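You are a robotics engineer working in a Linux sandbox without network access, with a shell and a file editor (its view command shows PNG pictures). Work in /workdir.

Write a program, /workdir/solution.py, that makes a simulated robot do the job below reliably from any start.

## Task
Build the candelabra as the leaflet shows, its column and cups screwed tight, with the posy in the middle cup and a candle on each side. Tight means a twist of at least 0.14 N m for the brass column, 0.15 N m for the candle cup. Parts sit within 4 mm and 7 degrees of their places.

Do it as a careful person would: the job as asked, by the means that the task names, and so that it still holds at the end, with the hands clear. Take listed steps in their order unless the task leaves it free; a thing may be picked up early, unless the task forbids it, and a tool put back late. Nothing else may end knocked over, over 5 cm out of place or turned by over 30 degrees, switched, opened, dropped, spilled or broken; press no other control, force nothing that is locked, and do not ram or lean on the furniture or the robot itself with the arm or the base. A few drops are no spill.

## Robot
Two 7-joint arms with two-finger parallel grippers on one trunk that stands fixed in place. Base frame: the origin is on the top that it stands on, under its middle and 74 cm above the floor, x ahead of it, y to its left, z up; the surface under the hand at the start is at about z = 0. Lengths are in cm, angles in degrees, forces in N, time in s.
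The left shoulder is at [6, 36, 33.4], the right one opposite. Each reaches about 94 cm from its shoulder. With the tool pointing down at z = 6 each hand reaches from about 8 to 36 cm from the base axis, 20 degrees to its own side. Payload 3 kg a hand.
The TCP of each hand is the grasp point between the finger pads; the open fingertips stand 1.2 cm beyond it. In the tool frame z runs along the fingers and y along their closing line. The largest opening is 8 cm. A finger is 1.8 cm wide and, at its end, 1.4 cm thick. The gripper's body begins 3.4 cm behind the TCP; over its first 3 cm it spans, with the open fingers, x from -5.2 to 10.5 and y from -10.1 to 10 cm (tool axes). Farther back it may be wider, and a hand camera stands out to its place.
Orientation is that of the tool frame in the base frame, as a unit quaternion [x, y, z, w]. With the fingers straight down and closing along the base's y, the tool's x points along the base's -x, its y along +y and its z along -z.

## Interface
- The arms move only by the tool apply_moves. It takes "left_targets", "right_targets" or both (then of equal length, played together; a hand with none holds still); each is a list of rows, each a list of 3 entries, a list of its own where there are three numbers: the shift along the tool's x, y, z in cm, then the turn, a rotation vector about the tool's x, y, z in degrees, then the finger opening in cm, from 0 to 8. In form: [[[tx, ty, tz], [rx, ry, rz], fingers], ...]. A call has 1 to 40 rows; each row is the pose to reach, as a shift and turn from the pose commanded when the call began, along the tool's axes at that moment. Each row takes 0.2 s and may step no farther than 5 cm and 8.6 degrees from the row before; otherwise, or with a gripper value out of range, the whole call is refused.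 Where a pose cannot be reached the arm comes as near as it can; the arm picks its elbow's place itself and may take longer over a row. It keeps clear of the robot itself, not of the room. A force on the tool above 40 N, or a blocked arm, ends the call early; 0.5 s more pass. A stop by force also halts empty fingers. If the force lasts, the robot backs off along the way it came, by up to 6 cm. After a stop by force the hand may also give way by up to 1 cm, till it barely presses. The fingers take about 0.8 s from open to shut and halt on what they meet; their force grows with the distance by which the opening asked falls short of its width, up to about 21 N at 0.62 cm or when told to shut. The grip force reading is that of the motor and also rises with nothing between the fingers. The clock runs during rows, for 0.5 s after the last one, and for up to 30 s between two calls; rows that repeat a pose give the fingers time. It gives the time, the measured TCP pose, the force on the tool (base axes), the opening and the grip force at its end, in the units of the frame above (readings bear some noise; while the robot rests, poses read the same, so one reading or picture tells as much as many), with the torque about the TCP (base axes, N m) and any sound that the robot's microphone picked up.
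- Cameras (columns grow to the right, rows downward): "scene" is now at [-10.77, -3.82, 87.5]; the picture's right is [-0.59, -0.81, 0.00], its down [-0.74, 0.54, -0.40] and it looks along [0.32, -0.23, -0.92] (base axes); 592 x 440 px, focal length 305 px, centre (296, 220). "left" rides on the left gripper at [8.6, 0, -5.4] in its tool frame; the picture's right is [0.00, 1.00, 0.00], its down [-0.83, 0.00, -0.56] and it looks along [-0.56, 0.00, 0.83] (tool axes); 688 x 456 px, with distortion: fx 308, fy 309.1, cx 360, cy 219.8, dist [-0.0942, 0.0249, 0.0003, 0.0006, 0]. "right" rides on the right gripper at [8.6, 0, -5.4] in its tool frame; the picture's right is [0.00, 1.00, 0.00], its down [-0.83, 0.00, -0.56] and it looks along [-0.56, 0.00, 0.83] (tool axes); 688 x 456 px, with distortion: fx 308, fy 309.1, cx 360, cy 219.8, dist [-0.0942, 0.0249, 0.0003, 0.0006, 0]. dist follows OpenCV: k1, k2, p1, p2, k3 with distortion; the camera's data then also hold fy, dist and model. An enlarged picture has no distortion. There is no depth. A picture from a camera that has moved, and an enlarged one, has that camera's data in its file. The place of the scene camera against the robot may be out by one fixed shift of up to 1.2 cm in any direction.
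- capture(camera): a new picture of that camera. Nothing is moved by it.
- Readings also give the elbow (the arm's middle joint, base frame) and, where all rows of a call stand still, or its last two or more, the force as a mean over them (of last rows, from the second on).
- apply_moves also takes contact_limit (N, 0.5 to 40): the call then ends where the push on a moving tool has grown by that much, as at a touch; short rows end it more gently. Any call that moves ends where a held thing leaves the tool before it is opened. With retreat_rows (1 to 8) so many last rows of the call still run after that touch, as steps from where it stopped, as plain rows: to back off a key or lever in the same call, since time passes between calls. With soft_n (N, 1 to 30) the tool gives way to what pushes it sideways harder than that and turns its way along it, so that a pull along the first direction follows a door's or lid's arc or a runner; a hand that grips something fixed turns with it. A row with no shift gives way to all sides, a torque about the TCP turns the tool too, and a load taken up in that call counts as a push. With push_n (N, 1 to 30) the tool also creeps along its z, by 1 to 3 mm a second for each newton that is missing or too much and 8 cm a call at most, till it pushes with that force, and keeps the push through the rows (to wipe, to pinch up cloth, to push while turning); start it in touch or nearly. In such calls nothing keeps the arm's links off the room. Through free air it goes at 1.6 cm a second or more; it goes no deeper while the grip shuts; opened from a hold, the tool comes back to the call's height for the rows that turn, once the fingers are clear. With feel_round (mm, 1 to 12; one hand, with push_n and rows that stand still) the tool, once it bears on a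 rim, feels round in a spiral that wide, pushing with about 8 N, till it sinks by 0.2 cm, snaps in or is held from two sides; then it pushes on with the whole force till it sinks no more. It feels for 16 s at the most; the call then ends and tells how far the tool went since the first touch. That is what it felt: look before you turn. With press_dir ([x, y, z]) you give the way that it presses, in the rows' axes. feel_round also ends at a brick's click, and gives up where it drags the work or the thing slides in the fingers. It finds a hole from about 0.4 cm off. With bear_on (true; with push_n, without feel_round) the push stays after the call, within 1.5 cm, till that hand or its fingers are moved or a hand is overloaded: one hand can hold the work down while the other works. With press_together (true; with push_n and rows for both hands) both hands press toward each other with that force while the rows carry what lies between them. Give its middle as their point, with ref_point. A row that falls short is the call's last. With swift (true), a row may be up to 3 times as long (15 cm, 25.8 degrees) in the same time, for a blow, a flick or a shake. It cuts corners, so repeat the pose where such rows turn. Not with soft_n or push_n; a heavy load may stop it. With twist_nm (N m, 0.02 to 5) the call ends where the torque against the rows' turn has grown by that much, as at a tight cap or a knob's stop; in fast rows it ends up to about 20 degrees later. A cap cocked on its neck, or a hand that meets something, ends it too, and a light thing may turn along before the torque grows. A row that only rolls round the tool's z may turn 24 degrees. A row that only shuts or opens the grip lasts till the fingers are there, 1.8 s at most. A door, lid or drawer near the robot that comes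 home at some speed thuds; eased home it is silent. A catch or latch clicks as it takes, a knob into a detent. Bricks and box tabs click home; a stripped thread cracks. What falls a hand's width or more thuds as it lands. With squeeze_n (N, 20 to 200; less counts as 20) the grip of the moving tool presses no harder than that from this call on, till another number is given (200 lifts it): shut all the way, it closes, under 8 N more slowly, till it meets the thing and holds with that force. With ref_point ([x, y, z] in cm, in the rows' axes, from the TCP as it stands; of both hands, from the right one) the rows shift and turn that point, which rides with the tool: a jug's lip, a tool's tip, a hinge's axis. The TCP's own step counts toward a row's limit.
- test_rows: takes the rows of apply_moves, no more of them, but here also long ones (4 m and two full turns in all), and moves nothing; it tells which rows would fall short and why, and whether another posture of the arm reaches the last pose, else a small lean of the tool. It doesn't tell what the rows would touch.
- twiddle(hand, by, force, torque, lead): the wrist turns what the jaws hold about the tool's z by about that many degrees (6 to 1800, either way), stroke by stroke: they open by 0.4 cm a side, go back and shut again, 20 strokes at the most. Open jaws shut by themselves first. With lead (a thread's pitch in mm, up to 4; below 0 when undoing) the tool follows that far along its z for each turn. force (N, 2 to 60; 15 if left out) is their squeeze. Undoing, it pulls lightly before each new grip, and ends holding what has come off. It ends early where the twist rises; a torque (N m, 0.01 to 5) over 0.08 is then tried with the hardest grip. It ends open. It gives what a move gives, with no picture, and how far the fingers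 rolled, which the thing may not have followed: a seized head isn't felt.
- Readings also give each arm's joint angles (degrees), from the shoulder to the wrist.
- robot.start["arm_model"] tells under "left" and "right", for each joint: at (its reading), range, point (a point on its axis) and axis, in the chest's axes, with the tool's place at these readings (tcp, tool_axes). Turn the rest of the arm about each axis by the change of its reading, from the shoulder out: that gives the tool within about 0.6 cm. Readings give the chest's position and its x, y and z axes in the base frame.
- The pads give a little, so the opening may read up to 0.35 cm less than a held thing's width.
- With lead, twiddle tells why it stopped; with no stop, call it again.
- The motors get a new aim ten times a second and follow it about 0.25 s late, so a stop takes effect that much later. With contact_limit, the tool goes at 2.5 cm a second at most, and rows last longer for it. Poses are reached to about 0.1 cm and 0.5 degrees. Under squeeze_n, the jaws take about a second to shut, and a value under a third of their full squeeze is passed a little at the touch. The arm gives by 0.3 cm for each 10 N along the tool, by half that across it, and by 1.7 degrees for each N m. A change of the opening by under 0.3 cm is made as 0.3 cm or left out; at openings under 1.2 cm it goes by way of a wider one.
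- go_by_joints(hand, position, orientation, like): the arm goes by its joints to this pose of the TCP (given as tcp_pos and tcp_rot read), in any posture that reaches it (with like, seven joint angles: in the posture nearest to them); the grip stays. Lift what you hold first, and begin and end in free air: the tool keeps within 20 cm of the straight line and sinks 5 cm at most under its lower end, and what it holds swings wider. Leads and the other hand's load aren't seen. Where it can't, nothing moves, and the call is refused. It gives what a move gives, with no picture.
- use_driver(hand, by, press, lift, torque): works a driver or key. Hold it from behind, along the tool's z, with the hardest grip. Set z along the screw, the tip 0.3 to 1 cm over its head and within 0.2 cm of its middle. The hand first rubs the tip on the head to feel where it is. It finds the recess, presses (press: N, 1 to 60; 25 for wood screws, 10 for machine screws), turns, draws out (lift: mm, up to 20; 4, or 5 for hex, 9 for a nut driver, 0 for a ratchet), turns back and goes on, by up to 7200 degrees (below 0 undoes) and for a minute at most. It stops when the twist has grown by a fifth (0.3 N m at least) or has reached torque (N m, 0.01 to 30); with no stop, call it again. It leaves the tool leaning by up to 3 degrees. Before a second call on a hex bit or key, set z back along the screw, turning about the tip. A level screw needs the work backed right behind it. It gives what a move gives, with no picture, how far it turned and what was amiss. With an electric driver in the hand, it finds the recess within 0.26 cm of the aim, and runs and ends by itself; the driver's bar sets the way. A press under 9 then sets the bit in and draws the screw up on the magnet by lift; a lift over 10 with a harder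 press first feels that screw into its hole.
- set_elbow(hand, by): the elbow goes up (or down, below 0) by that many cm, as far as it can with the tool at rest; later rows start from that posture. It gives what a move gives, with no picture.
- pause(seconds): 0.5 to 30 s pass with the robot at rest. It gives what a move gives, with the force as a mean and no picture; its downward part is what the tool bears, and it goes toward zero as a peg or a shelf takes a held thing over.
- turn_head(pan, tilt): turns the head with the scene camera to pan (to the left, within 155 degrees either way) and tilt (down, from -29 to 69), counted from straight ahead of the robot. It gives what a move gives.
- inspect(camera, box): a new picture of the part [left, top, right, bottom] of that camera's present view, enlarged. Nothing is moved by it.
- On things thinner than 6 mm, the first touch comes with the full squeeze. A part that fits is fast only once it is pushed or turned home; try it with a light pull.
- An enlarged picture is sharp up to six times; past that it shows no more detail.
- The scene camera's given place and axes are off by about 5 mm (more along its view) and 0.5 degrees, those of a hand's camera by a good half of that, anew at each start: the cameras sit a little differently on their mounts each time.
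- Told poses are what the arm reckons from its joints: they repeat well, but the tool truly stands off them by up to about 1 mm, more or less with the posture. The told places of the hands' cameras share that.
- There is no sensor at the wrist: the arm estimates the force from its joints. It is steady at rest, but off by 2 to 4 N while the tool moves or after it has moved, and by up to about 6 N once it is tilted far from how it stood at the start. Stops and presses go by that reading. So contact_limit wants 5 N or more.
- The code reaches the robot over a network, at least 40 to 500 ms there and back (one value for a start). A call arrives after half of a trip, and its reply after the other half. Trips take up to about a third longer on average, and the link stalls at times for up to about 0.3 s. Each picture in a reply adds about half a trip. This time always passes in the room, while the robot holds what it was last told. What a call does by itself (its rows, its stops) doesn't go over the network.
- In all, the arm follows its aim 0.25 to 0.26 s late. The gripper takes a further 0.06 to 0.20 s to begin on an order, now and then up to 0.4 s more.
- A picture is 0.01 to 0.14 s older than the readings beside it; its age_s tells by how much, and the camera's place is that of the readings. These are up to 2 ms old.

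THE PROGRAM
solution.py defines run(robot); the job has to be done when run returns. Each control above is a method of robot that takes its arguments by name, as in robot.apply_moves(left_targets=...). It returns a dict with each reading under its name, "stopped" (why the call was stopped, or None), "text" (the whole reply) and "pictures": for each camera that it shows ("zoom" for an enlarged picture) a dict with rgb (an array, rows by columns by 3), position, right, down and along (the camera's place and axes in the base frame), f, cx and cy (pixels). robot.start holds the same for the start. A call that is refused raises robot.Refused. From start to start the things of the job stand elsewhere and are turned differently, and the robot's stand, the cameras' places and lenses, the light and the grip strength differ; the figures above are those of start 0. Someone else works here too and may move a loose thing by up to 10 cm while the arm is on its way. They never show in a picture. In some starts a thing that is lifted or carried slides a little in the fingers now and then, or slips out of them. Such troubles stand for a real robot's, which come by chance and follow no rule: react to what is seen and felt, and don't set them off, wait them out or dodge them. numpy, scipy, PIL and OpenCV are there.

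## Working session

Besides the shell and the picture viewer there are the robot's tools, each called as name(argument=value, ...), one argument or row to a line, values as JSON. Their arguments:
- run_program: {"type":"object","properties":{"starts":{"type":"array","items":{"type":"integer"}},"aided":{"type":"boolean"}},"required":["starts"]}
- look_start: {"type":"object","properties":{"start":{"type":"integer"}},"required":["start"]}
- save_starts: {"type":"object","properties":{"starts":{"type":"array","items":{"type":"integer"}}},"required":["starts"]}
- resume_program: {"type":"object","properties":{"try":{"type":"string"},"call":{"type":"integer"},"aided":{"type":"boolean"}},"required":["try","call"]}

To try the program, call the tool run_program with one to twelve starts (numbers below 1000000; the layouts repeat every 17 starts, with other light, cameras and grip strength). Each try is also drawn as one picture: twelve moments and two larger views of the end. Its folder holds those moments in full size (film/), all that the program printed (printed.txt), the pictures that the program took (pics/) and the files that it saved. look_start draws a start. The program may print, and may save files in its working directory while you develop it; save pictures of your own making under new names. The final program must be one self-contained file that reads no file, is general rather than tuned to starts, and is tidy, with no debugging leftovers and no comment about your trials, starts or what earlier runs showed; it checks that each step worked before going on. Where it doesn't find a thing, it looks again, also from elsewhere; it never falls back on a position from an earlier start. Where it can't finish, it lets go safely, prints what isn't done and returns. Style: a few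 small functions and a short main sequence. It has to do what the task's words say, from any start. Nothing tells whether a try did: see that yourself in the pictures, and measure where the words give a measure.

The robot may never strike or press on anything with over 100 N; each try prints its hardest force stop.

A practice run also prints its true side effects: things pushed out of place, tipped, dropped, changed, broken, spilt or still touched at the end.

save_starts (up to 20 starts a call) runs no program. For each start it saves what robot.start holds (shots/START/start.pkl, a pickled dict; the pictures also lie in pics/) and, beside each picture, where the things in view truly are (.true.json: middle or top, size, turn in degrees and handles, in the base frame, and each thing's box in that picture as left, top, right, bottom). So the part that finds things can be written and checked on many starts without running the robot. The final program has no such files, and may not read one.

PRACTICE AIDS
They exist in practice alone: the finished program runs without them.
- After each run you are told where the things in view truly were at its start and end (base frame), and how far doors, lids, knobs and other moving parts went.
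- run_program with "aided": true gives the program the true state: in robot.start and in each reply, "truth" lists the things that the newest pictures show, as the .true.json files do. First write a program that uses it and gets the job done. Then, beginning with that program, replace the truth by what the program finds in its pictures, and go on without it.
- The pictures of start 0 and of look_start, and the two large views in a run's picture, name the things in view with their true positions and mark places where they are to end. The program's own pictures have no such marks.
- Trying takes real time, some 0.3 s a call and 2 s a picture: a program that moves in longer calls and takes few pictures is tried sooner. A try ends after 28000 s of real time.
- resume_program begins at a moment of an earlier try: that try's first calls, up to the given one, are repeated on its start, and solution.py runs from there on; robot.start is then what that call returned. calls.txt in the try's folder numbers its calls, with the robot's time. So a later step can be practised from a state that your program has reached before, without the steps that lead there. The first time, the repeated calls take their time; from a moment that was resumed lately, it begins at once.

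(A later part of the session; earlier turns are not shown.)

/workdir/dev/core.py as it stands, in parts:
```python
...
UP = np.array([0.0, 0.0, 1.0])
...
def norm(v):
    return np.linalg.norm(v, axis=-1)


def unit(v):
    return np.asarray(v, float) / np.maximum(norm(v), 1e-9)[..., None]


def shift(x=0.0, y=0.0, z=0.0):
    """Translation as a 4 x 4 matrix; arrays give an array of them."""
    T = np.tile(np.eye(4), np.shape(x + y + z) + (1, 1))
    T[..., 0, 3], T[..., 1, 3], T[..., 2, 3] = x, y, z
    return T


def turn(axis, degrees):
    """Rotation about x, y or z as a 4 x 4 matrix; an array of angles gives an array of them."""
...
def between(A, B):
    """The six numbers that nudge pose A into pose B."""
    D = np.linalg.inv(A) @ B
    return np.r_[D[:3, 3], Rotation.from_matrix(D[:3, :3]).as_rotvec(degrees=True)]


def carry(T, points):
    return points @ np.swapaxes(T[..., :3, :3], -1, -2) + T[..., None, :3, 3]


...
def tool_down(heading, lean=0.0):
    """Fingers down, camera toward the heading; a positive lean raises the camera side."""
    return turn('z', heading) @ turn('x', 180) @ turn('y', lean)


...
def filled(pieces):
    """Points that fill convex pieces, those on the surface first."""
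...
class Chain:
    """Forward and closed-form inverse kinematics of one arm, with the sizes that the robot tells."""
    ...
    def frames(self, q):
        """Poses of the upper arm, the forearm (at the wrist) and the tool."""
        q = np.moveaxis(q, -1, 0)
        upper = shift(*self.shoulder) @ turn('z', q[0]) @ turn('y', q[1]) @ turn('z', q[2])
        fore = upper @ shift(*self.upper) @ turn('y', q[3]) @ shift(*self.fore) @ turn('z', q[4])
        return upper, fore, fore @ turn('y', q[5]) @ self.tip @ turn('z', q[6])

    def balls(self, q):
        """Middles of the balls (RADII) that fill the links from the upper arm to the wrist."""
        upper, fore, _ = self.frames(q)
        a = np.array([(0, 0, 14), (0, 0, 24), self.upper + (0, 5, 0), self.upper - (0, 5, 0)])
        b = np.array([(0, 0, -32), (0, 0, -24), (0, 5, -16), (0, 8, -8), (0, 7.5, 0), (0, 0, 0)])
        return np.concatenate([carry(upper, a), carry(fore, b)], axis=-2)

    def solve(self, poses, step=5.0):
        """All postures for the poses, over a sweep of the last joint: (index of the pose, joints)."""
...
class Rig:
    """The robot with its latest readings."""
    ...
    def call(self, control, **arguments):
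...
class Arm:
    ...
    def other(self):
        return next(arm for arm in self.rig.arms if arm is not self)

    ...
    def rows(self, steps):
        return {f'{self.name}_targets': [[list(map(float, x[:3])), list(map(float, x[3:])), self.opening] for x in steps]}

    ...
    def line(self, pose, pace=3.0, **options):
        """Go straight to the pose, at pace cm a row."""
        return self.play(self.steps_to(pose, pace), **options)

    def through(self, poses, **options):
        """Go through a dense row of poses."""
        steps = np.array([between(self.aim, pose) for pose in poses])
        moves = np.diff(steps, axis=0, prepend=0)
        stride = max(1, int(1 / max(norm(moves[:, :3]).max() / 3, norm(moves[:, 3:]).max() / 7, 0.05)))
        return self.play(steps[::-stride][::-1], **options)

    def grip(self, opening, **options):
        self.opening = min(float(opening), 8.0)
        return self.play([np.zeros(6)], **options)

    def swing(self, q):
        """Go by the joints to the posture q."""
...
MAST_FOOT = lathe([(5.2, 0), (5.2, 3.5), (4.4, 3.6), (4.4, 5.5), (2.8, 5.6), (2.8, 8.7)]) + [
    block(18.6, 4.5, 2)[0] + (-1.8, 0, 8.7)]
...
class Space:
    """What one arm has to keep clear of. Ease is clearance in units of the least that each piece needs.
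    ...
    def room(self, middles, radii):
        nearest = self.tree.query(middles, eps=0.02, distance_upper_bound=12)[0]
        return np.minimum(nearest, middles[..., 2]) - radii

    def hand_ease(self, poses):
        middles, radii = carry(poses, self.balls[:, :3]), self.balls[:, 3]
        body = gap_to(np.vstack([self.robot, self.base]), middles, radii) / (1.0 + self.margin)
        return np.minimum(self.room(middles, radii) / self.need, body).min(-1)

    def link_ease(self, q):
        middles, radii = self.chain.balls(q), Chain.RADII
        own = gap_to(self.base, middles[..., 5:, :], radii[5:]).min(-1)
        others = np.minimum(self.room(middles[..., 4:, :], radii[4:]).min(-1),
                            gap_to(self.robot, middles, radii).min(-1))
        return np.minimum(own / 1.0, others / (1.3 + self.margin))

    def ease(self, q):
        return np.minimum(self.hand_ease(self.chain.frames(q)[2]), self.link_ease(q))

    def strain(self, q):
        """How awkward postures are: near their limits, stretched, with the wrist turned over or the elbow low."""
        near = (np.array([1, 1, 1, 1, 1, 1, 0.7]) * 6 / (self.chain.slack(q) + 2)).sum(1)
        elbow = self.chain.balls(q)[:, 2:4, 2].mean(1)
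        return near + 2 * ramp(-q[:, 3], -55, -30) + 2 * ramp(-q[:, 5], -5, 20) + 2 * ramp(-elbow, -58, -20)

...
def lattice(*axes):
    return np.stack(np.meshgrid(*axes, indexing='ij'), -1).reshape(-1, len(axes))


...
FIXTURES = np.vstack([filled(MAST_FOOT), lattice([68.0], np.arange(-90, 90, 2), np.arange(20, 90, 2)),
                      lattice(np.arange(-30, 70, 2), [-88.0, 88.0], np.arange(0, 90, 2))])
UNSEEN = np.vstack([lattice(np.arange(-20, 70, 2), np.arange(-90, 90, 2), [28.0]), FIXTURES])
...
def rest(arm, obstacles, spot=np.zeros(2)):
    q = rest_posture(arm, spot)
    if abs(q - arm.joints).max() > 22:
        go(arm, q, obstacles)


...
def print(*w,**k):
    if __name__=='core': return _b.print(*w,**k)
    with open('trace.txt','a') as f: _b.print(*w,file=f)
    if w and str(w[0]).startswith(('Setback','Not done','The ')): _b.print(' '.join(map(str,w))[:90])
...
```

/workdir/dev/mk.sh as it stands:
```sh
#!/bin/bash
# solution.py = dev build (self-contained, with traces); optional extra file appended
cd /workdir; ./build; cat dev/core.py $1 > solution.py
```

```bash
cd /workdir && cat > /tmp/probe.py <<'EOF'

def run(robot):
    import sys,time,pickle; sys.path.insert(0,'/workdir/dev')
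    rig=Rig(robot); t0=time.time()
    tp=np.array([t['centre'] for t in robot.start['truth'] if 'foot' in t['name']]+[[0,0,0]])[0]
    rnd=np.random.default_rng(int(abs(tp[0]*1000+tp[1]*10))+int(time.time()*1000)%1000)
    for arm in rig.arms: arm.line(shift(z=max(42-arm.aim[2,3],0))@arm.aim)
    for arm in sorted(rig.arms,key=lambda a:a.side*a.aim[1,3]): rest(arm,UNSEEN)
    for arm in rig.arms: arm.grip(4)
    top=lattice(np.arange(-10,70,1.5),np.arange(-90,90,1.5),[0.])
    h=np.where(top[:,0]>40,28,np.where((top[:,0]>14)&(top[:,1]>28),19,np.where(top[:,0]>12,14,np.where((top[:,0]>0)&(abs(top[:,1])<70),5,0))))
    O=np.vstack([top+np.outer(h*s,UP) for s in (.3,.6,.8,1)]+[FIXTURES[len(filled(MAST_FOOT)):]])
    log=[]
    def ok(sp,q):
        T=sp.chain.frames(q)[2]; m=carry(T,sp.balls[:,:3])
        return (sp.room(m,sp.balls[:,3]).min(-1)>1)&(sp.room(sp.chain.balls(q)[:,4:],Chain.RADII[4:]).min(-1)>1.5)
    def tests(arm):
        p=arm.aim[:3,3]
        for d in (-p*[1,1,0],(arm.chain.shoulder-p)*[1,1,.3*rnd.random()],(arm.other.chain.shoulder-p)*[1,1,0],[0,0,-1]):
            d=unit(unit(d)+rnd.normal(0,.25,3)); poses=shift(*np.outer(np.arange(1,29)*.4,d).T)@arm.aim
            r=rig.call('test_rows',**arm.rows([between(arm.aim,x) for x in poses]))
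            log.append(dict(kind='test',arm=arm.name,q=arm.joints,other=arm.other.joints,aim=arm.aim,d=d,text=r['text'],gap=arm.gap))
    n=0
    while time.time()-t0<720:
        arm=rig.arms[(n//14+int(tp[0]*10))%2]; n+=1
        try: rest(arm.other,O)
        except Failed: pass
        sp=Space(arm,O)
        for _ in range(200):
            mast=rnd.random()<.55; c=np.zeros(3) if mast else arm.chain.shoulder*[1,1,0]
            r=rnd.uniform(8,20) if mast else rnd.uniform(15,27); az=rnd.uniform(0,6.283)
            T=shift(*(c+[r*np.cos(az),r*np.sin(az),rnd.uniform(6,20)]))@tool_down(rnd.uniform(0,360),rnd.uniform(-70,90)*(rnd.random()<.7))@turn('x',rnd.normal(0,10))
            if sp.hand_ease(T[None])[0]<.8: continue
            _,Q=arm.chain.solve(T[None],8.)
            if not len(Q): continue
            cost=sp.strain(Q)+3/np.clip(sp.link_ease(Q),.3,5)+rnd.normal(0,.7,len(Q))+.004*abs(Q-arm.joints).sum(1)+9*~ok(sp,Q)
            goal=Q[cost.argmin()]
            way=np.linspace(arm.joints,goal,40)
            if ok(sp,way[2:]).all() and sp.ease(way).min()>-.7: break
        else:
            try: rest(arm,O)
            except Failed: pass
            continue
        count=math.ceil((abs(goal-arm.joints)/[45,35,45,45,50,50,85]).max())
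        for q in np.linspace(arm.joints,goal,count+1)[1:]:
            e=dict(kind='hop',arm=arm.name,q=arm.joints,goal=q,other=arm.other.joints,gap=arm.gap,t=rig.now['t']); log.append(e)
            try: e['text']=arm.swing(q); e['refused']=False
            except Failed as why:
                e['refused']=str(why)
                try: arm.through(arm.chain.frames(np.linspace(arm.joints,q,40))[2][1:]); e['text']=rig.now['text'][:400]
                except Failed as why: e['text']=str(why)
            e['end']=arm.joints; e['dt']=rig.now['t']-e['t']
            if norm(between(arm.measured,arm.chain.frames(q)[2])[:3])>1.5: break
        tests(arm)
        pickle.dump(log,open('probe.pkl','wb'))
    _b.print(len(log))
EOF
dev/mk.sh /tmp/probe.py
```

```text
(no output)
```

run_program(
  starts=[12,13,7,9,3,2,6,19,20,22,23,25],
  aided=true,
)

```text
start 12: the program ran to its end; ended at 434 s after 484 calls; force stops 0; side effects: none; picture: runs/036_start12/film.png
truly, at the start (base frame, cm): candelabra foot middle [22.2, -3.1, 1.7], turned 96.0 degrees; candelabra branch middle [41.0, -11.8, 3.5], turned -82.0 degrees; drip dish middle [23.8, 26.4, 2.2], turned 94.0 degrees; drip dish middle [30.8, 26.8, 2.2], turned 94.0 degrees; drip dish middle [37.8, 27.2, 2.2], turned 94.0 degrees; short dinner candle middle [19.9, -19.1, 7.1], turned 79.0 degrees; short dinner candle middle [26.6, -20.5, 7.1], turned 79.0 degrees; taped posy middle [21.4, -36.0, 1.9], turned -89.0 degrees; brass column middle [11.5, 10.8, 1.4], turned 176.0 degrees; candle cup middle [24.3, 19.6, 2.5], turned 94.0 degrees; candle cup middle [28.4, 8.0, 1.7], turned -180.0 degrees; candle cup middle [38.2, 20.5, 2.5], turned 94.0 degrees; candelabra leaflet middle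 [57.3, -12.7, 13.3], turned -88.0 degrees; white rose middle [31.8, 36.0, 8.9], turned 90.0 degrees; red ranunculus middle [35.4, 42.0, 8.7], turned 90.0 degrees; purple rose middle [28.3, 42.0, 8.9], turned 90.0 degrees
truly, at the end (base frame, cm): candelabra foot middle [22.2, -3.1, 1.7], turned 96.0 degrees; candelabra branch middle [41.0, -11.8, 3.5], turned -82.0 degrees; drip dish middle [23.8, 26.4, 2.2], turned 94.0 degrees; drip dish middle [30.8, 26.8, 2.2], turned 94.0 degrees; drip dish middle [37.8, 27.2, 2.2], turned 94.0 degrees; short dinner candle middle [19.9, -19.1, 7.1], turned 79.0 degrees; short dinner candle middle [26.6, -20.5, 7.1], turned 79.0 degrees; taped posy middle [21.4, -36.0, 1.9], turned -89.0 degrees; brass column middle [11.5, 10.8, 1.4], turned 176.0 degrees; candle cup middle [24.3, 19.6, 2.5], turned 94.0 degrees; candle cup middle [28.4, 8.0, 1.7], turned -180.0 degrees; candle cup middle [38.2, 20.5, 2.5], turned 94.0 degrees; marble vase foot middle [24.2, 64.0, 1.4], turned -90.0 degrees; yellow ranunculus middle [21.4, 42.0, 8.6], turned 90.0 degrees; purple rose middle [28.3, 42.0, 8.9], turned 90.0 degrees; pink dahlia middle [24.9, 36.0, 8.6], turned 90.0 degrees
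truly, parts that move: brown carton left bottom flap turns from 90 (shut) to 0 (open) degrees: 0 at the start, 0 to 0 on the way, 0 at the end; brown carton front bottom flap turns from 90 (shut) to 0 (open) degrees: 0 at the start, 0 to 0 on the way, 0 at the end; brown carton left wall turns from 90 (shut) to 0 (open) degrees: 2 at the start, 2 to 2 on the way, 2 at the end
426

start 13: the program ran to its end; ended at 449 s after 479 calls; force stops 1, the hardest at 44 N; side effects: none; picture: runs/036_start13/film.png
truly, at the start (base frame, cm): candelabra foot middle [24.8, -2.1, 1.7], turned -92.0 degrees; candelabra branch middle [41.5, 0.9, 1.3], turned -91.0 degrees; drip dish middle [21.7, 32.5, 2.2], turned 90.0 degrees; drip dish middle [28.7, 32.5, 2.2], turned 90.0 degrees; drip dish middle [35.7, 32.5, 2.2], turned 90.0 degrees; short dinner candle middle [31.0, -20.3, 7.1], turned 100.0 degrees; short dinner candle middle [37.7, -19.1, 7.1], turned 100.0 degrees; taped posy middle [6.0, -17.1, 1.9], turned -154.0 degrees; brass column middle [23.7, 13.7, 1.4], turned 107.0 degrees; candle cup middle [7.3, 22.2, 1.7], turned 167.0 degrees; candle cup middle [34.8, 16.7, 1.7], turned -98.0 degrees; candle cup middle [39.8, 21.9, 1.7], turned 30.0 degrees; white rose middle [31.8, 46.0, 8.9], turned 90.0 degrees; red ranunculus middle [35.4, 52.0, 8.7], turned 90.0 degrees; candelabra leaflet middle [54.4, -1.2, 13.3], turned -91.0 degrees; purple rose middle [28.3, 52.0, 8.9], turned 90.0 degrees
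truly, at the end (base frame, cm): candelabra foot middle [24.8, -2.1, 1.7], turned -92.0 degrees; candelabra branch middle [41.5, 0.9, 1.3], turned -91.0 degrees; drip dish middle [21.7, 32.5, 2.2], turned 90.0 degrees; drip dish middle [28.7, 32.5, 2.2], turned 90.0 degrees; drip dish middle [35.7, 32.5, 2.2], turned 90.0 degrees; short dinner candle middle [31.0, -20.3, 7.1], turned 100.0 degrees; short dinner candle middle [37.7, -19.1, 7.1], turned 100.0 degrees; taped posy middle [6.0, -17.1, 1.9], turned -154.0 degrees; brass column middle [23.7, 13.7, 1.4], turned 107.0 degrees; candle cup middle [7.3, 22.2, 1.7], turned 167.0 degrees; candle cup middle [34.8, 16.7, 1.7], turned -98.0 degrees; candle cup middle [39.8, 21.9, 1.7], turned 30.0 degrees; marble vase foot middle [24.2, 74.0, 1.4], turned -90.0 degrees; flower holder middle [28.7, 49.0, 2.2], turned -90.0 degrees; white rose middle [31.8, 46.0, 8.9], turned 90.0 degrees; red ranunculus middle [35.4, 52.0, 8.7], turned 90.0 degrees
truly, parts that move: brown carton left bottom flap turns from 90 (shut) to 0 (open) degrees: 0 at the start, 0 to 0 on the way, 0 at the end; brown carton left wall turns from 90 (shut) to 0 (open) degrees: 2 at the start, 2 to 2 on the way, 2 at the end; brown carton front bottom flap turns from 90 (shut) to 0 (open) degrees: 0 at the start, 0 to 0 on the way, 0 at the end; brown carton back bottom flap turns from 90 (shut) to 0 (open) degrees: 0 at the start, 0 to 0 on the way, 0 at the end; brown carton back wall turns from 90 (shut) to 0 (open) degrees: 178 at the start, 178 to 178 on the way, 178 at the end
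423

start 7: the program ran to its end; ended at 467 s after 458 calls; force stops 0; side effects: none; picture: runs/036_start7/film.png
truly, at the start (base frame, cm): candelabra foot middle [24.3, 0.5, 1.7], turned 170.0 degrees; candelabra branch middle [31.0, 14.0, 3.5], turned -159.0 degrees; drip dish middle [25.5, 35.7, 2.2], turned 69.0 degrees; drip dish middle [32.1, 33.2, 2.2], turned 69.0 degrees; drip dish middle [38.6, 30.7, 2.2], turned 69.0 degrees; short dinner candle middle [16.5, -11.7, 7.1], turned 93.0 degrees; short dinner candle middle [23.3, -11.4, 7.1], turned 93.0 degrees; taped posy middle [5.8, -12.8, 4.7], turned -106.0 degrees; brass column middle [11.3, -2.3, 1.4], turned 112.0 degrees; candle cup middle [3.9, 19.9, 1.7], turned 119.0 degrees; candle cup middle [29.6, 26.8, 2.5], turned 69.0 degrees; candle cup middle [36.2, 24.3, 2.5], turned 69.0 degrees; candelabra leaflet middle [56.2, 12.0, 13.3], turned -88.0 degrees; red ranunculus middle [35.4, 52.0, 8.7], turned 90.0 degrees; white rose middle [31.8, 46.0, 8.9], turned 90.0 degrees; purple rose middle [28.3, 52.0, 8.9], turned 90.0 degrees
truly, at the end (base frame, cm): candelabra foot middle [24.3, 0.5, 1.7], turned 170.0 degrees; candelabra branch middle [31.0, 14.0, 3.5], turned -159.0 degrees; drip dish middle [32.1, 33.2, 2.2], turned 69.0 degrees; drip dish middle [38.6, 30.7, 2.2], turned 69.0 degrees; short dinner candle middle [16.5, -11.7, 7.1], turned 93.0 degrees; short dinner candle middle [23.3, -11.4, 7.1], turned 93.0 degrees; taped posy middle [5.8, -12.8, 4.7], turned -106.0 degrees; brass column middle [11.3, -2.3, 1.4], turned 112.0 degrees; candle cup middle [3.9, 19.9, 1.7], turned 119.0 degrees; candle cup middle [29.6, 26.8, 2.5], turned 69.0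 degrees; candle cup middle [36.2, 24.3, 2.5], turned 69.0 degrees; candle holder block middle [16.5, -11.7, 1.5], turned -87.0 degrees
truly, parts that move: brown carton left bottom flap turns from 90 (shut) to 0 (open) degrees: 0 at the start, 0 to 0 on the way, 0 at the end; brown carton front bottom flap turns from 90 (shut) to 0 (open) degrees: 0 at the start, 0 to 0 on the way, 0 at the end
416

start 9: the program ran to its end; ended at 387 s after 488 calls; force stops 0; side effects: none; picture: runs/036_start9/film.png
truly, at the start (base frame, cm): candelabra foot middle [23.1, 10.2, 1.7], turned 106.0 degrees; candelabra branch middle [36.0, 1.2, 4.4], turned -107.0 degrees; drip dish middle [22.6, 30.9, 2.2], turned 88.0 degrees; drip dish middle [29.6, 30.6, 2.2], turned 88.0 degrees; drip dish middle [36.5, 30.4, 2.2], turned 88.0 degrees; short dinner candle middle [17.9, -16.2, 7.1], turned 98.0 degrees; short dinner candle middle [24.7, -15.2, 7.1], turned 98.0 degrees; taped posy middle [26.0, -29.6, 1.9], turned -131.0 degrees; brass column middle [8.0, 0.3, 1.4], turned 97.0 degrees; candle cup middle [15.7, 23.5, 1.4], turned 92.0 degrees; candle cup middle [29.3, 23.8, 2.5], turned 88.0 degrees; candle cup middle [36.3, 23.6, 2.5], turned 88.0 degrees; red ranunculus middle [35.3, 52.0, 8.7], turned 90.0 degrees; white rose middle [31.8, 46.0, 8.9], turned 90.0 degrees; purple rose middle [28.3, 52.0, 8.9], turned 90.0 degrees; candelabra leaflet middle [56.4, 11.9, 13.3], turned -88.0 degrees
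truly, at the end (base frame, cm): candelabra foot middle [23.1, 10.2, 1.7], turned 106.0 degrees; candelabra branch middle [36.0, 1.2, 4.4], turned -107.0 degrees; drip dish middle [22.6, 30.9, 2.2], turned 88.0 degrees; drip dish middle [29.6, 30.6, 2.2], turned 88.0 degrees; drip dish middle [36.5, 30.4, 2.2], turned 88.0 degrees; short dinner candle middle [17.9, -16.2, 7.1], turned 98.0 degrees; short dinner candle middle [24.7, -15.2, 7.1], turned 98.0 degrees; taped posy middle [26.0, -29.6, 1.9], turned -131.0 degrees; brass column middle [8.0, 0.3, 1.4], turned 97.0 degrees; candle cup middle [15.7, 23.5, 1.4], turned 92.0 degrees; candle cup middle [29.3, 23.8, 2.5], turned 88.0 degrees; candle cup middle [36.3, 23.6, 2.5], turned 88.0 degrees; candle holder block middle [17.9, -16.2, 1.5], turned -82.0 degrees
truly, parts that move: brown carton left bottom flap turns from 90 (shut) to 0 (open) degrees: 0 at the start, 0 to 0 on the way, 0 at the end; brown carton front bottom flap turns from 90 (shut) to 0 (open) degrees: 0 at the start, 0 to 0 on the way, 0 at the end; brown carton left wall turns from 90 (shut) to 0 (open) degrees: 2 at the start, 2 to 2 on the way, 2 at the end; brown carton left top flap turns from 90 (shut) to 0 (open) degrees: 0 at the start, 0 to 0 on the way, 0 at the end
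420

start 3: the program ran to its end; ended at 439 s after 483 calls; force stops 0; side effects: none; picture: runs/036_start3/film.png
truly, at the start (base frame, cm): candelabra foot middle [15.9, -13.1, 1.7], turned -172.0 degrees; candelabra branch middle [32.2, -4.9, 4.4], turned -79.0 degrees; drip dish middle [18.3, 26.9, 2.2], turned 78.0 degrees; drip dish middle [25.1, 25.4, 2.2], turned 78.0 degrees; drip dish middle [32.0, 24.0, 2.2], turned 78.0 degrees; short dinner candle middle [32.5, -29.6, 7.1], turned 120.0 degrees; short dinner candle middle [38.4, -26.2, 7.1], turned 120.0 degrees; taped posy middle [3.7, -19.7, 1.9], turned -86.0 degrees; brass column middle [17.2, 0.5, 1.4], turned -179.0 degrees; candle cup middle [16.9, 20.2, 2.5], turned 78.0 degrees; candle cup middle [21.0, 10.0, 1.7], turned -165.0 degrees; candle cup middle [30.6, 17.3, 2.5], turned 78.0 degrees; candelabra leaflet middle [51.5, 3.9, 13.3], turned -93.0 degrees; white rose middle [31.8, 36.0, 8.9], turned 90.0 degrees; red ranunculus middle [35.4, 42.0, 8.7], turned 90.0 degrees; candle holder block middle [32.5, -29.6, 1.5], turned -60.0 degrees
truly, at the end (base frame, cm): candelabra foot middle [15.9, -13.1, 1.7], turned -172.0 degrees; candelabra branch middle [32.2, -4.9, 4.4], turned -79.0 degrees; drip dish middle [18.3, 26.9, 2.2], turned 78.0 degrees; drip dish middle [25.1, 25.4, 2.2], turned 78.0 degrees; drip dish middle [32.0, 24.0, 2.2], turned 78.0 degrees; short dinner candle middle [32.5, -29.6, 7.1], turned 120.0 degrees; short dinner candle middle [38.4, -26.2, 7.1], turned 120.0 degrees; taped posy middle [3.7, -19.7, 1.9], turned -86.0 degrees; brass column middle [17.2, 0.5, 1.4], turned -179.0 degrees; candle cup middle [16.9, 20.2,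 2.5], turned 78.0 degrees; candle cup middle [21.0, 10.0, 1.7], turned -165.0 degrees; candle cup middle [30.6, 17.3, 2.5], turned 78.0 degrees
truly, parts that move: brown carton left bottom flap turns from 90 (shut) to 0 (open) degrees: 0 at the start, 0 to 0 on the way, 0 at the end; brown carton front bottom flap turns from 90 (shut) to 0 (open) degrees: 0 at the start, 0 to 0 on the way, 0 at the end
434

start 2: the program ran to its end; ended at 432 s after 449 calls; force stops 0; side effects: none; picture: runs/036_start2/film.png
truly, at the start (base frame, cm): candelabra foot middle [14.8, -1.5, 1.7], turned 132.0 degrees; candelabra branch middle [28.6, 2.4, 3.5], turned -92.0 degrees; drip dish middle [25.2, 24.1, 2.2], turned 94.0 degrees; drip dish middle [32.2, 24.6, 2.2], turned 94.0 degrees; drip dish middle [39.2, 25.1, 2.2], turned 94.0 degrees; short dinner candle middle [25.5, -26.5, 7.1], turned 118.0 degrees; short dinner candle middle [31.5, -23.2, 7.1], turned 118.0 degrees; taped posy middle [9.2, -17.9, 1.9], turned 113.0 degrees; brass column middle [3.5, 15.3, 1.4], turned -117.0 degrees; candle cup middle [13.9, 19.4, 1.7], turned -148.0 degrees; candle cup middle [16.6, 11.8, 1.7], turned -122.0 degrees; candle cup middle [40.8, 16.4, 2.5], turned -98.0 degrees; candelabra leaflet middle [56.2, 0.5, 13.3], turned -87.0 degrees; white rose middle [31.8, 41.0, 8.9], turned 90.0 degrees; red ranunculus middle [35.3, 47.0, 8.7], turned 90.0 degrees; pink dahlia middle [24.8, 41.0, 8.6], turned 90.0 degrees
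truly, at the end (base frame, cm): candelabra foot middle [14.8, -1.5, 1.7], turned 132.0 degrees; candelabra branch middle [28.6, 2.4, 3.5], turned -92.0 degrees; drip dish middle [25.2, 24.1, 2.2], turned 94.0 degrees; drip dish middle [32.2, 24.6, 2.2], turned 94.0 degrees; drip dish middle [39.2, 25.1, 2.2], turned 94.0 degrees; short dinner candle middle [25.5, -26.5, 7.1], turned 118.0 degrees; short dinner candle middle [31.5, -23.2, 7.1], turned 118.0 degrees; taped posy middle [9.2, -17.9, 1.9], turned 113.0 degrees; candle cup middle [16.6, 11.8, 1.7], turned -122.0 degrees; candle cup middle [40.8, 16.4, 2.5], turned -98.0 degrees; parts board middle [32.4, 21.6, 0.8], turned -86.0 degrees; branch holder middle [36.2, 1.0, 1.5], turned -90.0 degrees; flower holder middle [28.7, 44.0, 2.2], turned -90.0 degrees
truly, parts that move: brown carton left bottom flap turns from 90 (shut) to 0 (open) degrees: 0 at the start, 0 to 0 on the way, 0 at the end; brown carton front bottom flap turns from 90 (shut) to 0 (open) degrees: 0 at the start, 0 to 0 on the way, 0 at the end; brown carton left wall turns from 90 (shut) to 0 (open) degrees: 2 at the start, 2 to 2 on the way, 2 at the end
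400

start 6: the program ran to its end; ended at 454 s after 439 calls; force stops 0; side effects: none; picture: runs/036_start6/film.png
truly, at the start (base frame, cm): candelabra foot middle [12.3, 7.0, 1.7], turned -89.0 degrees; candelabra branch middle [28.4, 0.8, 1.3], turned -86.0 degrees; drip dish middle [22.7, 34.6, 2.2], turned 99.0 degrees; drip dish middle [29.6, 35.7, 2.2], turned 99.0 degrees; drip dish middle [36.6, 36.8, 2.2], turned 99.0 degrees; short dinner candle middle [20.2, -21.2, 7.1], turned 52.0 degrees; short dinner candle middle [25.6, -25.4, 7.1], turned 52.0 degrees; taped posy middle [18.2, -11.9, 1.9], turned -118.0 degrees; brass column middle [27.1, 17.3, 1.4], turned -146.0 degrees; candle cup middle [23.8, 27.9, 2.5], turned 99.0 degrees; candle cup middle [30.7, 29.0, 2.5], turned 99.0 degrees; candle cup middle [37.6, 30.1, 2.5], turned 99.0 degrees; red ranunculus middle [35.3, 52.0, 8.7], turned 90.0 degrees; white rose middle [31.8, 46.0, 8.9], turned 90.0 degrees; purple rose middle [28.3, 52.0, 8.9], turned 90.0 degrees; pink dahlia middle [24.8, 46.0, 8.6], turned 90.0 degrees
truly, at the end (base frame, cm): candelabra foot middle [12.3, 7.0, 1.7], turned -89.0 degrees; candelabra branch middle [28.4, 0.8, 1.3], turned -86.0 degrees; drip dish middle [22.7, 34.6, 2.2], turned 99.0 degrees; drip dish middle [29.6, 35.7, 2.2], turned 99.0 degrees; drip dish middle [36.6, 36.8, 2.2], turned 99.0 degrees; short dinner candle middle [20.2, -21.2, 7.1], turned 52.0 degrees; short dinner candle middle [25.6, -25.4, 7.1], turned 52.0 degrees; taped posy middle [18.2, -11.9, 1.9], turned -118.0 degrees; brass column middle [27.1, 17.3, 1.4], turned -146.0 degrees; candle cup middle [23.8, 27.9, 2.5], turned 99.0 degrees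; candle cup middle [30.7, 29.0, 2.5], turned 99.0 degrees; candle cup middle [37.6, 30.1, 2.5], turned 99.0 degrees; candle holder block middle [20.2, -21.2, 1.5], turned -128.0 degrees; yellow ranunculus middle [21.3, 52.0, 8.6], turned 90.0 degrees; purple rose middle [28.3, 52.0, 8.9], turned 90.0 degrees
truly, parts that move: brown carton left bottom flap turns from 90 (shut) to 0 (open) degrees: 0 at the start, 0 to 0 on the way, 0 at the end; brown carton front bottom flap turns from 90 (shut) to 0 (open) degrees: 0 at the start, 0 to 0 on the way, 0 at the end; brown carton left wall turns from 90 (shut) to 0 (open) degrees: 2 at the start, 2 to 2 on the way, 2 at the end
384

start 19: the program ran to its end; ended at 424 s after 442 calls; force stops 0; side effects: none; picture: runs/036_start19/film.png
truly, at the start (base frame, cm): candelabra foot middle [14.8, -1.5, 1.7], turned 132.0 degrees; candelabra branch middle [28.6, 2.4, 3.5], turned -92.0 degrees; drip dish middle [25.2, 24.1, 2.2], turned 94.0 degrees; drip dish middle [32.2, 24.6, 2.2], turned 94.0 degrees; drip dish middle [39.2, 25.1, 2.2], turned 94.0 degrees; short dinner candle middle [25.5, -26.5, 7.1], turned 118.0 degrees; short dinner candle middle [31.5, -23.2, 7.1], turned 118.0 degrees; taped posy middle [9.2, -17.9, 1.9], turned 113.0 degrees; brass column middle [3.5, 15.3, 1.4], turned -117.0 degrees; candle cup middle [13.9, 19.4, 1.7], turned -148.0 degrees; candle cup middle [16.6, 11.8, 1.7], turned -122.0 degrees; candle cup middle [40.8, 16.4, 2.5], turned -98.0 degrees; red ranunculus middle [35.4, 47.0, 8.7], turned 90.0 degrees; white rose middle [31.8, 41.0, 8.9], turned 90.0 degrees; candelabra leaflet middle [56.2, 0.4, 13.3], turned -87.0 degrees; purple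 rose middle [28.3, 47.0, 8.9], turned 90.0 degrees
truly, at the end (base frame, cm): candelabra foot middle [14.8, -1.5, 1.7], turned 132.0 degrees; candelabra branch middle [28.6, 2.4, 3.5], turned -92.0 degrees; candle cup middle [16.6, 11.8, 1.7], turned -122.0 degrees; candle cup middle [40.8, 16.4, 2.5], turned -98.0 degrees; pink dahlia middle [24.9, 41.0, 8.6], turned 90.0 degrees
truly, parts that move: brown carton left bottom flap turns from 90 (shut) to 0 (open) degrees: 0 at the start, 0 to 0 on the way, 0 at the end; brown carton front bottom flap turns from 90 (shut) to 0 (open) degrees: 0 at the start, 0 to 0 on the way, 0 at the end; brown carton left wall turns from 90 (shut) to 0 (open) degrees: 2 at the start, 2 to 2 on the way, 2 at the end; brown carton back wall turns from 90 (shut) to 0 (open) degrees: 178 at the start, 178 to 178 on the way, 178 at the end
403

start 20: the program ran to its end; ended at 458 s after 428 calls; force stops 0; side effects: none; picture: runs/036_start20/film.png
truly, at the start (base frame, cm): candelabra foot middle [15.9, -13.1, 1.7], turned -172.0 degrees; candelabra branch middle [32.2, -4.9, 4.4], turned -79.0 degrees; drip dish middle [18.3, 26.9, 2.2], turned 78.0 degrees; drip dish middle [25.1, 25.4, 2.2], turned 78.0 degrees; drip dish middle [32.0, 24.0, 2.2], turned 78.0 degrees; short dinner candle middle [32.5, -29.6, 7.1], turned 120.0 degrees; short dinner candle middle [38.4, -26.2, 7.1], turned 120.0 degrees; taped posy middle [3.7, -19.7, 1.9], turned -86.0 degrees; brass column middle [17.2, 0.5, 1.4], turned -179.0 degrees; candle cup middle [16.9, 20.2, 2.5], turned 78.0 degrees; candle cup middle [21.0, 10.0, 1.7], turned -165.0 degrees; candle cup middle [30.6, 17.3, 2.5], turned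 78.0 degrees; candelabra leaflet middle [51.5, 3.9, 13.3], turned -93.0 degrees; white rose middle [31.8, 36.0, 8.9], turned 90.0 degrees; red ranunculus middle [35.4, 42.0, 8.7], turned 90.0 degrees; candle holder block middle [32.5, -29.6, 1.5], turned -60.0 degrees
truly, at the end (base frame, cm): candelabra foot middle [15.9, -13.1, 1.7], turned -172.0 degrees; candelabra branch middle [32.2, -4.9, 4.4], turned -79.0 degrees; drip dish middle [18.3, 26.9, 2.2], turned 78.0 degrees; drip dish middle [25.1, 25.4, 2.2], turned 78.0 degrees; drip dish middle [32.0, 24.0, 2.2], turned 78.0 degrees; short dinner candle middle [32.5, -29.6, 7.1], turned 120.0 degrees; short dinner candle middle [38.4, -26.2, 7.1], turned 120.0 degrees; taped posy middle [3.7, -19.7, 1.9], turned -86.0 degrees; brass column middle [17.2, 0.5, 1.4], turned -179.0 degrees; candle cup middle [16.9, 20.2, 2.5], turned 78.0 degrees; candle cup middle [21.0, 10.0, 1.7], turned -165.0 degrees; candle cup middle [30.6, 17.3, 2.5], turned 78.0 degrees; pink dahlia middle [24.9, 36.0, 8.6], turned 90.0 degrees; purple rose middle [28.3, 42.0, 8.9], turned 90.0 degrees; flower holder middle [28.7, 39.0, 2.2], turned -90.0 degrees; white rose middle [31.8, 36.0, 8.9], turned 90.0 degrees
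384

start 22: the program ran to its end; ended at 428 s after 476 calls; force stops 0; side effects: none; picture: runs/036_start22/film.png
truly, at the start (base frame, cm): candelabra foot middle [15.4, -6.0, 1.7], turned -89.0 degrees; candelabra branch middle [42.4, -1.0, 1.3], turned 87.0 degrees; drip dish middle [25.7, 36.6, 2.2], turned 87.0 degrees; drip dish middle [32.7, 36.2, 2.2], turned 87.0 degrees; drip dish middle [39.7, 35.9, 2.2], turned 87.0 degrees; short dinner candle middle [23.8, -17.6, 7.1], turned 84.0 degrees; short dinner candle middle [30.5, -18.3, 7.1], turned 84.0 degrees; taped posy middle [14.8, 8.0, 1.9], turned -76.0 degrees; brass column middle [14.3, 15.9, 1.4], turned 2.0 degrees; candle cup middle [15.0, 24.6, 1.7], turned 46.0 degrees; candle cup middle [25.9, 4.7, 1.7], turned -29.0 degrees; candle cup middle [39.3, 29.1, 2.5], turned 87.0 degrees; red ranunculus middle [35.4, 52.0, 8.7], turned 90.0 degrees; white rose middle [31.8, 46.0, 8.9], turned 90.0 degrees; candelabra leaflet middle [56.1, 2.2, 13.3], turned -96.0 degrees; purple rose middle [28.3, 52.0, 8.9], turned 90.0 degrees
truly, at the end (base frame, cm): candelabra foot middle [15.4, -6.0, 1.7], turned -89.0 degrees; candelabra branch middle [42.4, -1.0, 1.3], turned 87.0 degrees; drip dish middle [25.7, 36.6, 2.2], turned 87.0 degrees; drip dish middle [32.7, 36.2, 2.2], turned 87.0 degrees; drip dish middle [39.7, 35.9, 2.2], turned 87.0 degrees; short dinner candle middle [23.8, -17.6, 7.1], turned 84.0 degrees; short dinner candle middle [30.5, -18.3, 7.1], turned 84.0 degrees; taped posy middle [14.8, 8.0, 1.9], turned -76.0 degrees; brass column middle [14.3, 15.9, 1.4], turned 2.0 degrees; candle cup middle [15.0, 24.6, 1.7], turned 46.0 degrees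; candle cup middle [25.9, 4.7, 1.7], turned -29.0 degrees; candle cup middle [39.3, 29.1, 2.5], turned 87.0 degrees; candle holder block middle [23.8, -17.6, 1.5], turned -96.0 degrees
truly, parts that move: brown carton left bottom flap turns from 90 (shut) to 0 (open) degrees: 0 at the start, 0 to 0 on the way, 0 at the end; brown carton front bottom flap turns from 90 (shut) to 0 (open) degrees: 0 at the start, 0 to 0 on the way, 0 at the end; brown carton left wall turns from 90 (shut) to 0 (open) degrees: 2 at the start, 2 to 2 on the way, 2 at the end
422

start 23: the program ran to its end; ended at 478 s after 438 calls; force stops 0; side effects: none; picture: runs/036_start23/film.png
truly, at the start (base frame, cm): candelabra foot middle [12.3, 7.0, 1.7], turned -89.0 degrees; candelabra branch middle [28.4, 0.8, 1.3], turned -86.0 degrees; drip dish middle [22.7, 34.6, 2.2], turned 99.0 degrees; drip dish middle [29.6, 35.7, 2.2], turned 99.0 degrees; drip dish middle [36.6, 36.8, 2.2], turned 99.0 degrees; short dinner candle middle [20.2, -21.2, 7.1], turned 52.0 degrees; short dinner candle middle [25.6, -25.5, 7.1], turned 52.0 degrees; taped posy middle [18.2, -11.9, 1.9], turned -118.0 degrees; brass column middle [27.1, 17.3, 1.4], turned -146.0 degrees; candle cup middle [23.8, 27.9, 2.5], turned 99.0 degrees; candle cup middle [30.7, 29.0, 2.5], turned 99.0 degrees; candle cup middle [37.6, 30.1, 2.5], turned 99.0 degrees; candelabra leaflet middle [55.3, 4.1, 13.3], turned -88.0 degrees; red ranunculus middle [35.4, 52.0, 8.7], turned 90.0 degrees; white rose middle [31.8, 46.0, 8.9], turned 90.0 degrees; purple rose middle [28.3, 52.0, 8.9], turned 90.0 degrees
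truly, at the end (base frame, cm): candelabra foot middle [12.3, 7.0, 1.7], turned -89.0 degrees; candelabra branch middle [28.4, 0.8, 1.3], turned -86.0 degrees; drip dish middle [22.7, 34.6, 2.2], turned 99.0 degrees; drip dish middle [29.6, 35.7, 2.2], turned 99.0 degrees; drip dish middle [36.6, 36.8, 2.2], turned 99.0 degrees; short dinner candle middle [20.2, -21.2, 7.1], turned 52.0 degrees; short dinner candle middle [25.6, -25.5, 7.1], turned 52.0 degrees; taped posy middle [18.2, -11.9, 1.9], turned -118.0 degrees; brass column middle [27.1, 17.3, 1.4], turned -146.0 degrees; candle cup middle [23.8, 27.9, 2.5], turned 99.0 degrees; candle cup middle [30.7, 29.0, 2.5], turned 99.0 degrees; candle cup middle [37.6, 30.1, 2.5], turned 99.0 degrees; candle holder block middle [20.2, -21.2, 1.5], turned -128.0 degrees
truly, parts that move: brown carton left bottom flap turns from 90 (shut) to 0 (open) degrees: 0 at the start, 0 to 0 on the way, 0 at the end; brown carton front bottom flap turns from 90 (shut) to 0 (open) degrees: 0 at the start, 0 to 0 on the way, 0 at the end; brown carton left wall turns from 90 (shut) to 0 (open) degrees: 2 at the start, 2 to 2 on the way, 2 at the end
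388

start 25: the program ran to its end; ended at 481 s after 401 calls; force stops 0; side effects: none; picture: runs/036_start25/film.png
truly, at the start (base frame, cm): candelabra foot middle [16.8, -4.0, 1.7], turned 5.0 degrees; candelabra branch middle [43.0, 9.8, 3.5], turned 93.0 degrees; drip dish middle [23.1, 36.0, 2.2], turned 78.0 degrees; drip dish middle [29.9, 34.5, 2.2], turned 78.0 degrees; drip dish middle [36.7, 33.0, 2.2], turned 78.0 degrees; short dinner candle middle [32.4, -16.9, 7.1], turned 77.0 degrees; short dinner candle middle [39.0, -18.4, 7.1], turned 77.0 degrees; taped posy middle [9.8, -21.3, 1.9], turned 29.0 degrees; brass column middle [27.7, 10.4, 1.4], turned -104.0 degrees; candle cup middle [22.4, 18.2, 1.7], turned 64.0 degrees; candle cup middle [26.7, -2.1, 1.7], turned -29.0 degrees; candle cup middle [35.3, 26.4, 2.5], turned 78.0 degrees; red ranunculus middle [35.3, 52.0, 8.7], turned 90.0 degrees; white rose middle [31.8, 46.0, 8.9], turned 90.0 degrees; candelabra leaflet middle [57.1, -1.4, 13.3], turned -88.0 degrees; purple rose middle [28.3, 52.0, 8.9], turned 90.0 degrees
truly, at the end (base frame, cm): candelabra foot middle [16.8, -4.0, 1.7], turned 5.0 degrees; candelabra branch middle [43.0, 9.8, 3.5], turned 93.0 degrees; drip dish middle [23.1, 36.0, 2.2], turned 78.0 degrees; drip dish middle [29.9, 34.5, 2.2], turned 78.0 degrees; drip dish middle [36.7, 33.0, 2.2], turned 78.0 degrees; short dinner candle middle [32.4, -16.9, 7.1], turned 77.0 degrees; short dinner candle middle [39.0, -18.4, 7.1], turned 77.0 degrees; taped posy middle [9.8, -21.3, 1.9], turned 29.0 degrees; brass column middle [27.7, 10.4, 1.4], turned -104.0 degrees; candle cup middle [22.4, 18.2, 1.7], turned 64.0 degrees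; candle cup middle [26.7, -2.1, 1.7], turned -29.0 degrees; candle cup middle [35.3, 26.4, 2.5], turned 78.0 degrees; brown carton left bottom flap middle [13.0, -86.0, 0.8], turned to 0.0 degrees (shut 90.0, open 0.0)
truly, parts that move: brown carton left bottom flap turns from 90 (shut) to 0 (open) degrees: 0 at the start, 0 to 0 on the way, 0 at the end; brown carton front bottom flap turns from 90 (shut) to 0 (open) degrees: 0 at the start, 0 to 0 on the way, 0 at the end; brown carton left wall turns from 90 (shut) to 0 (open) degrees: 2 at the start, 2 to 2 on the way, 2 at the end
352
```

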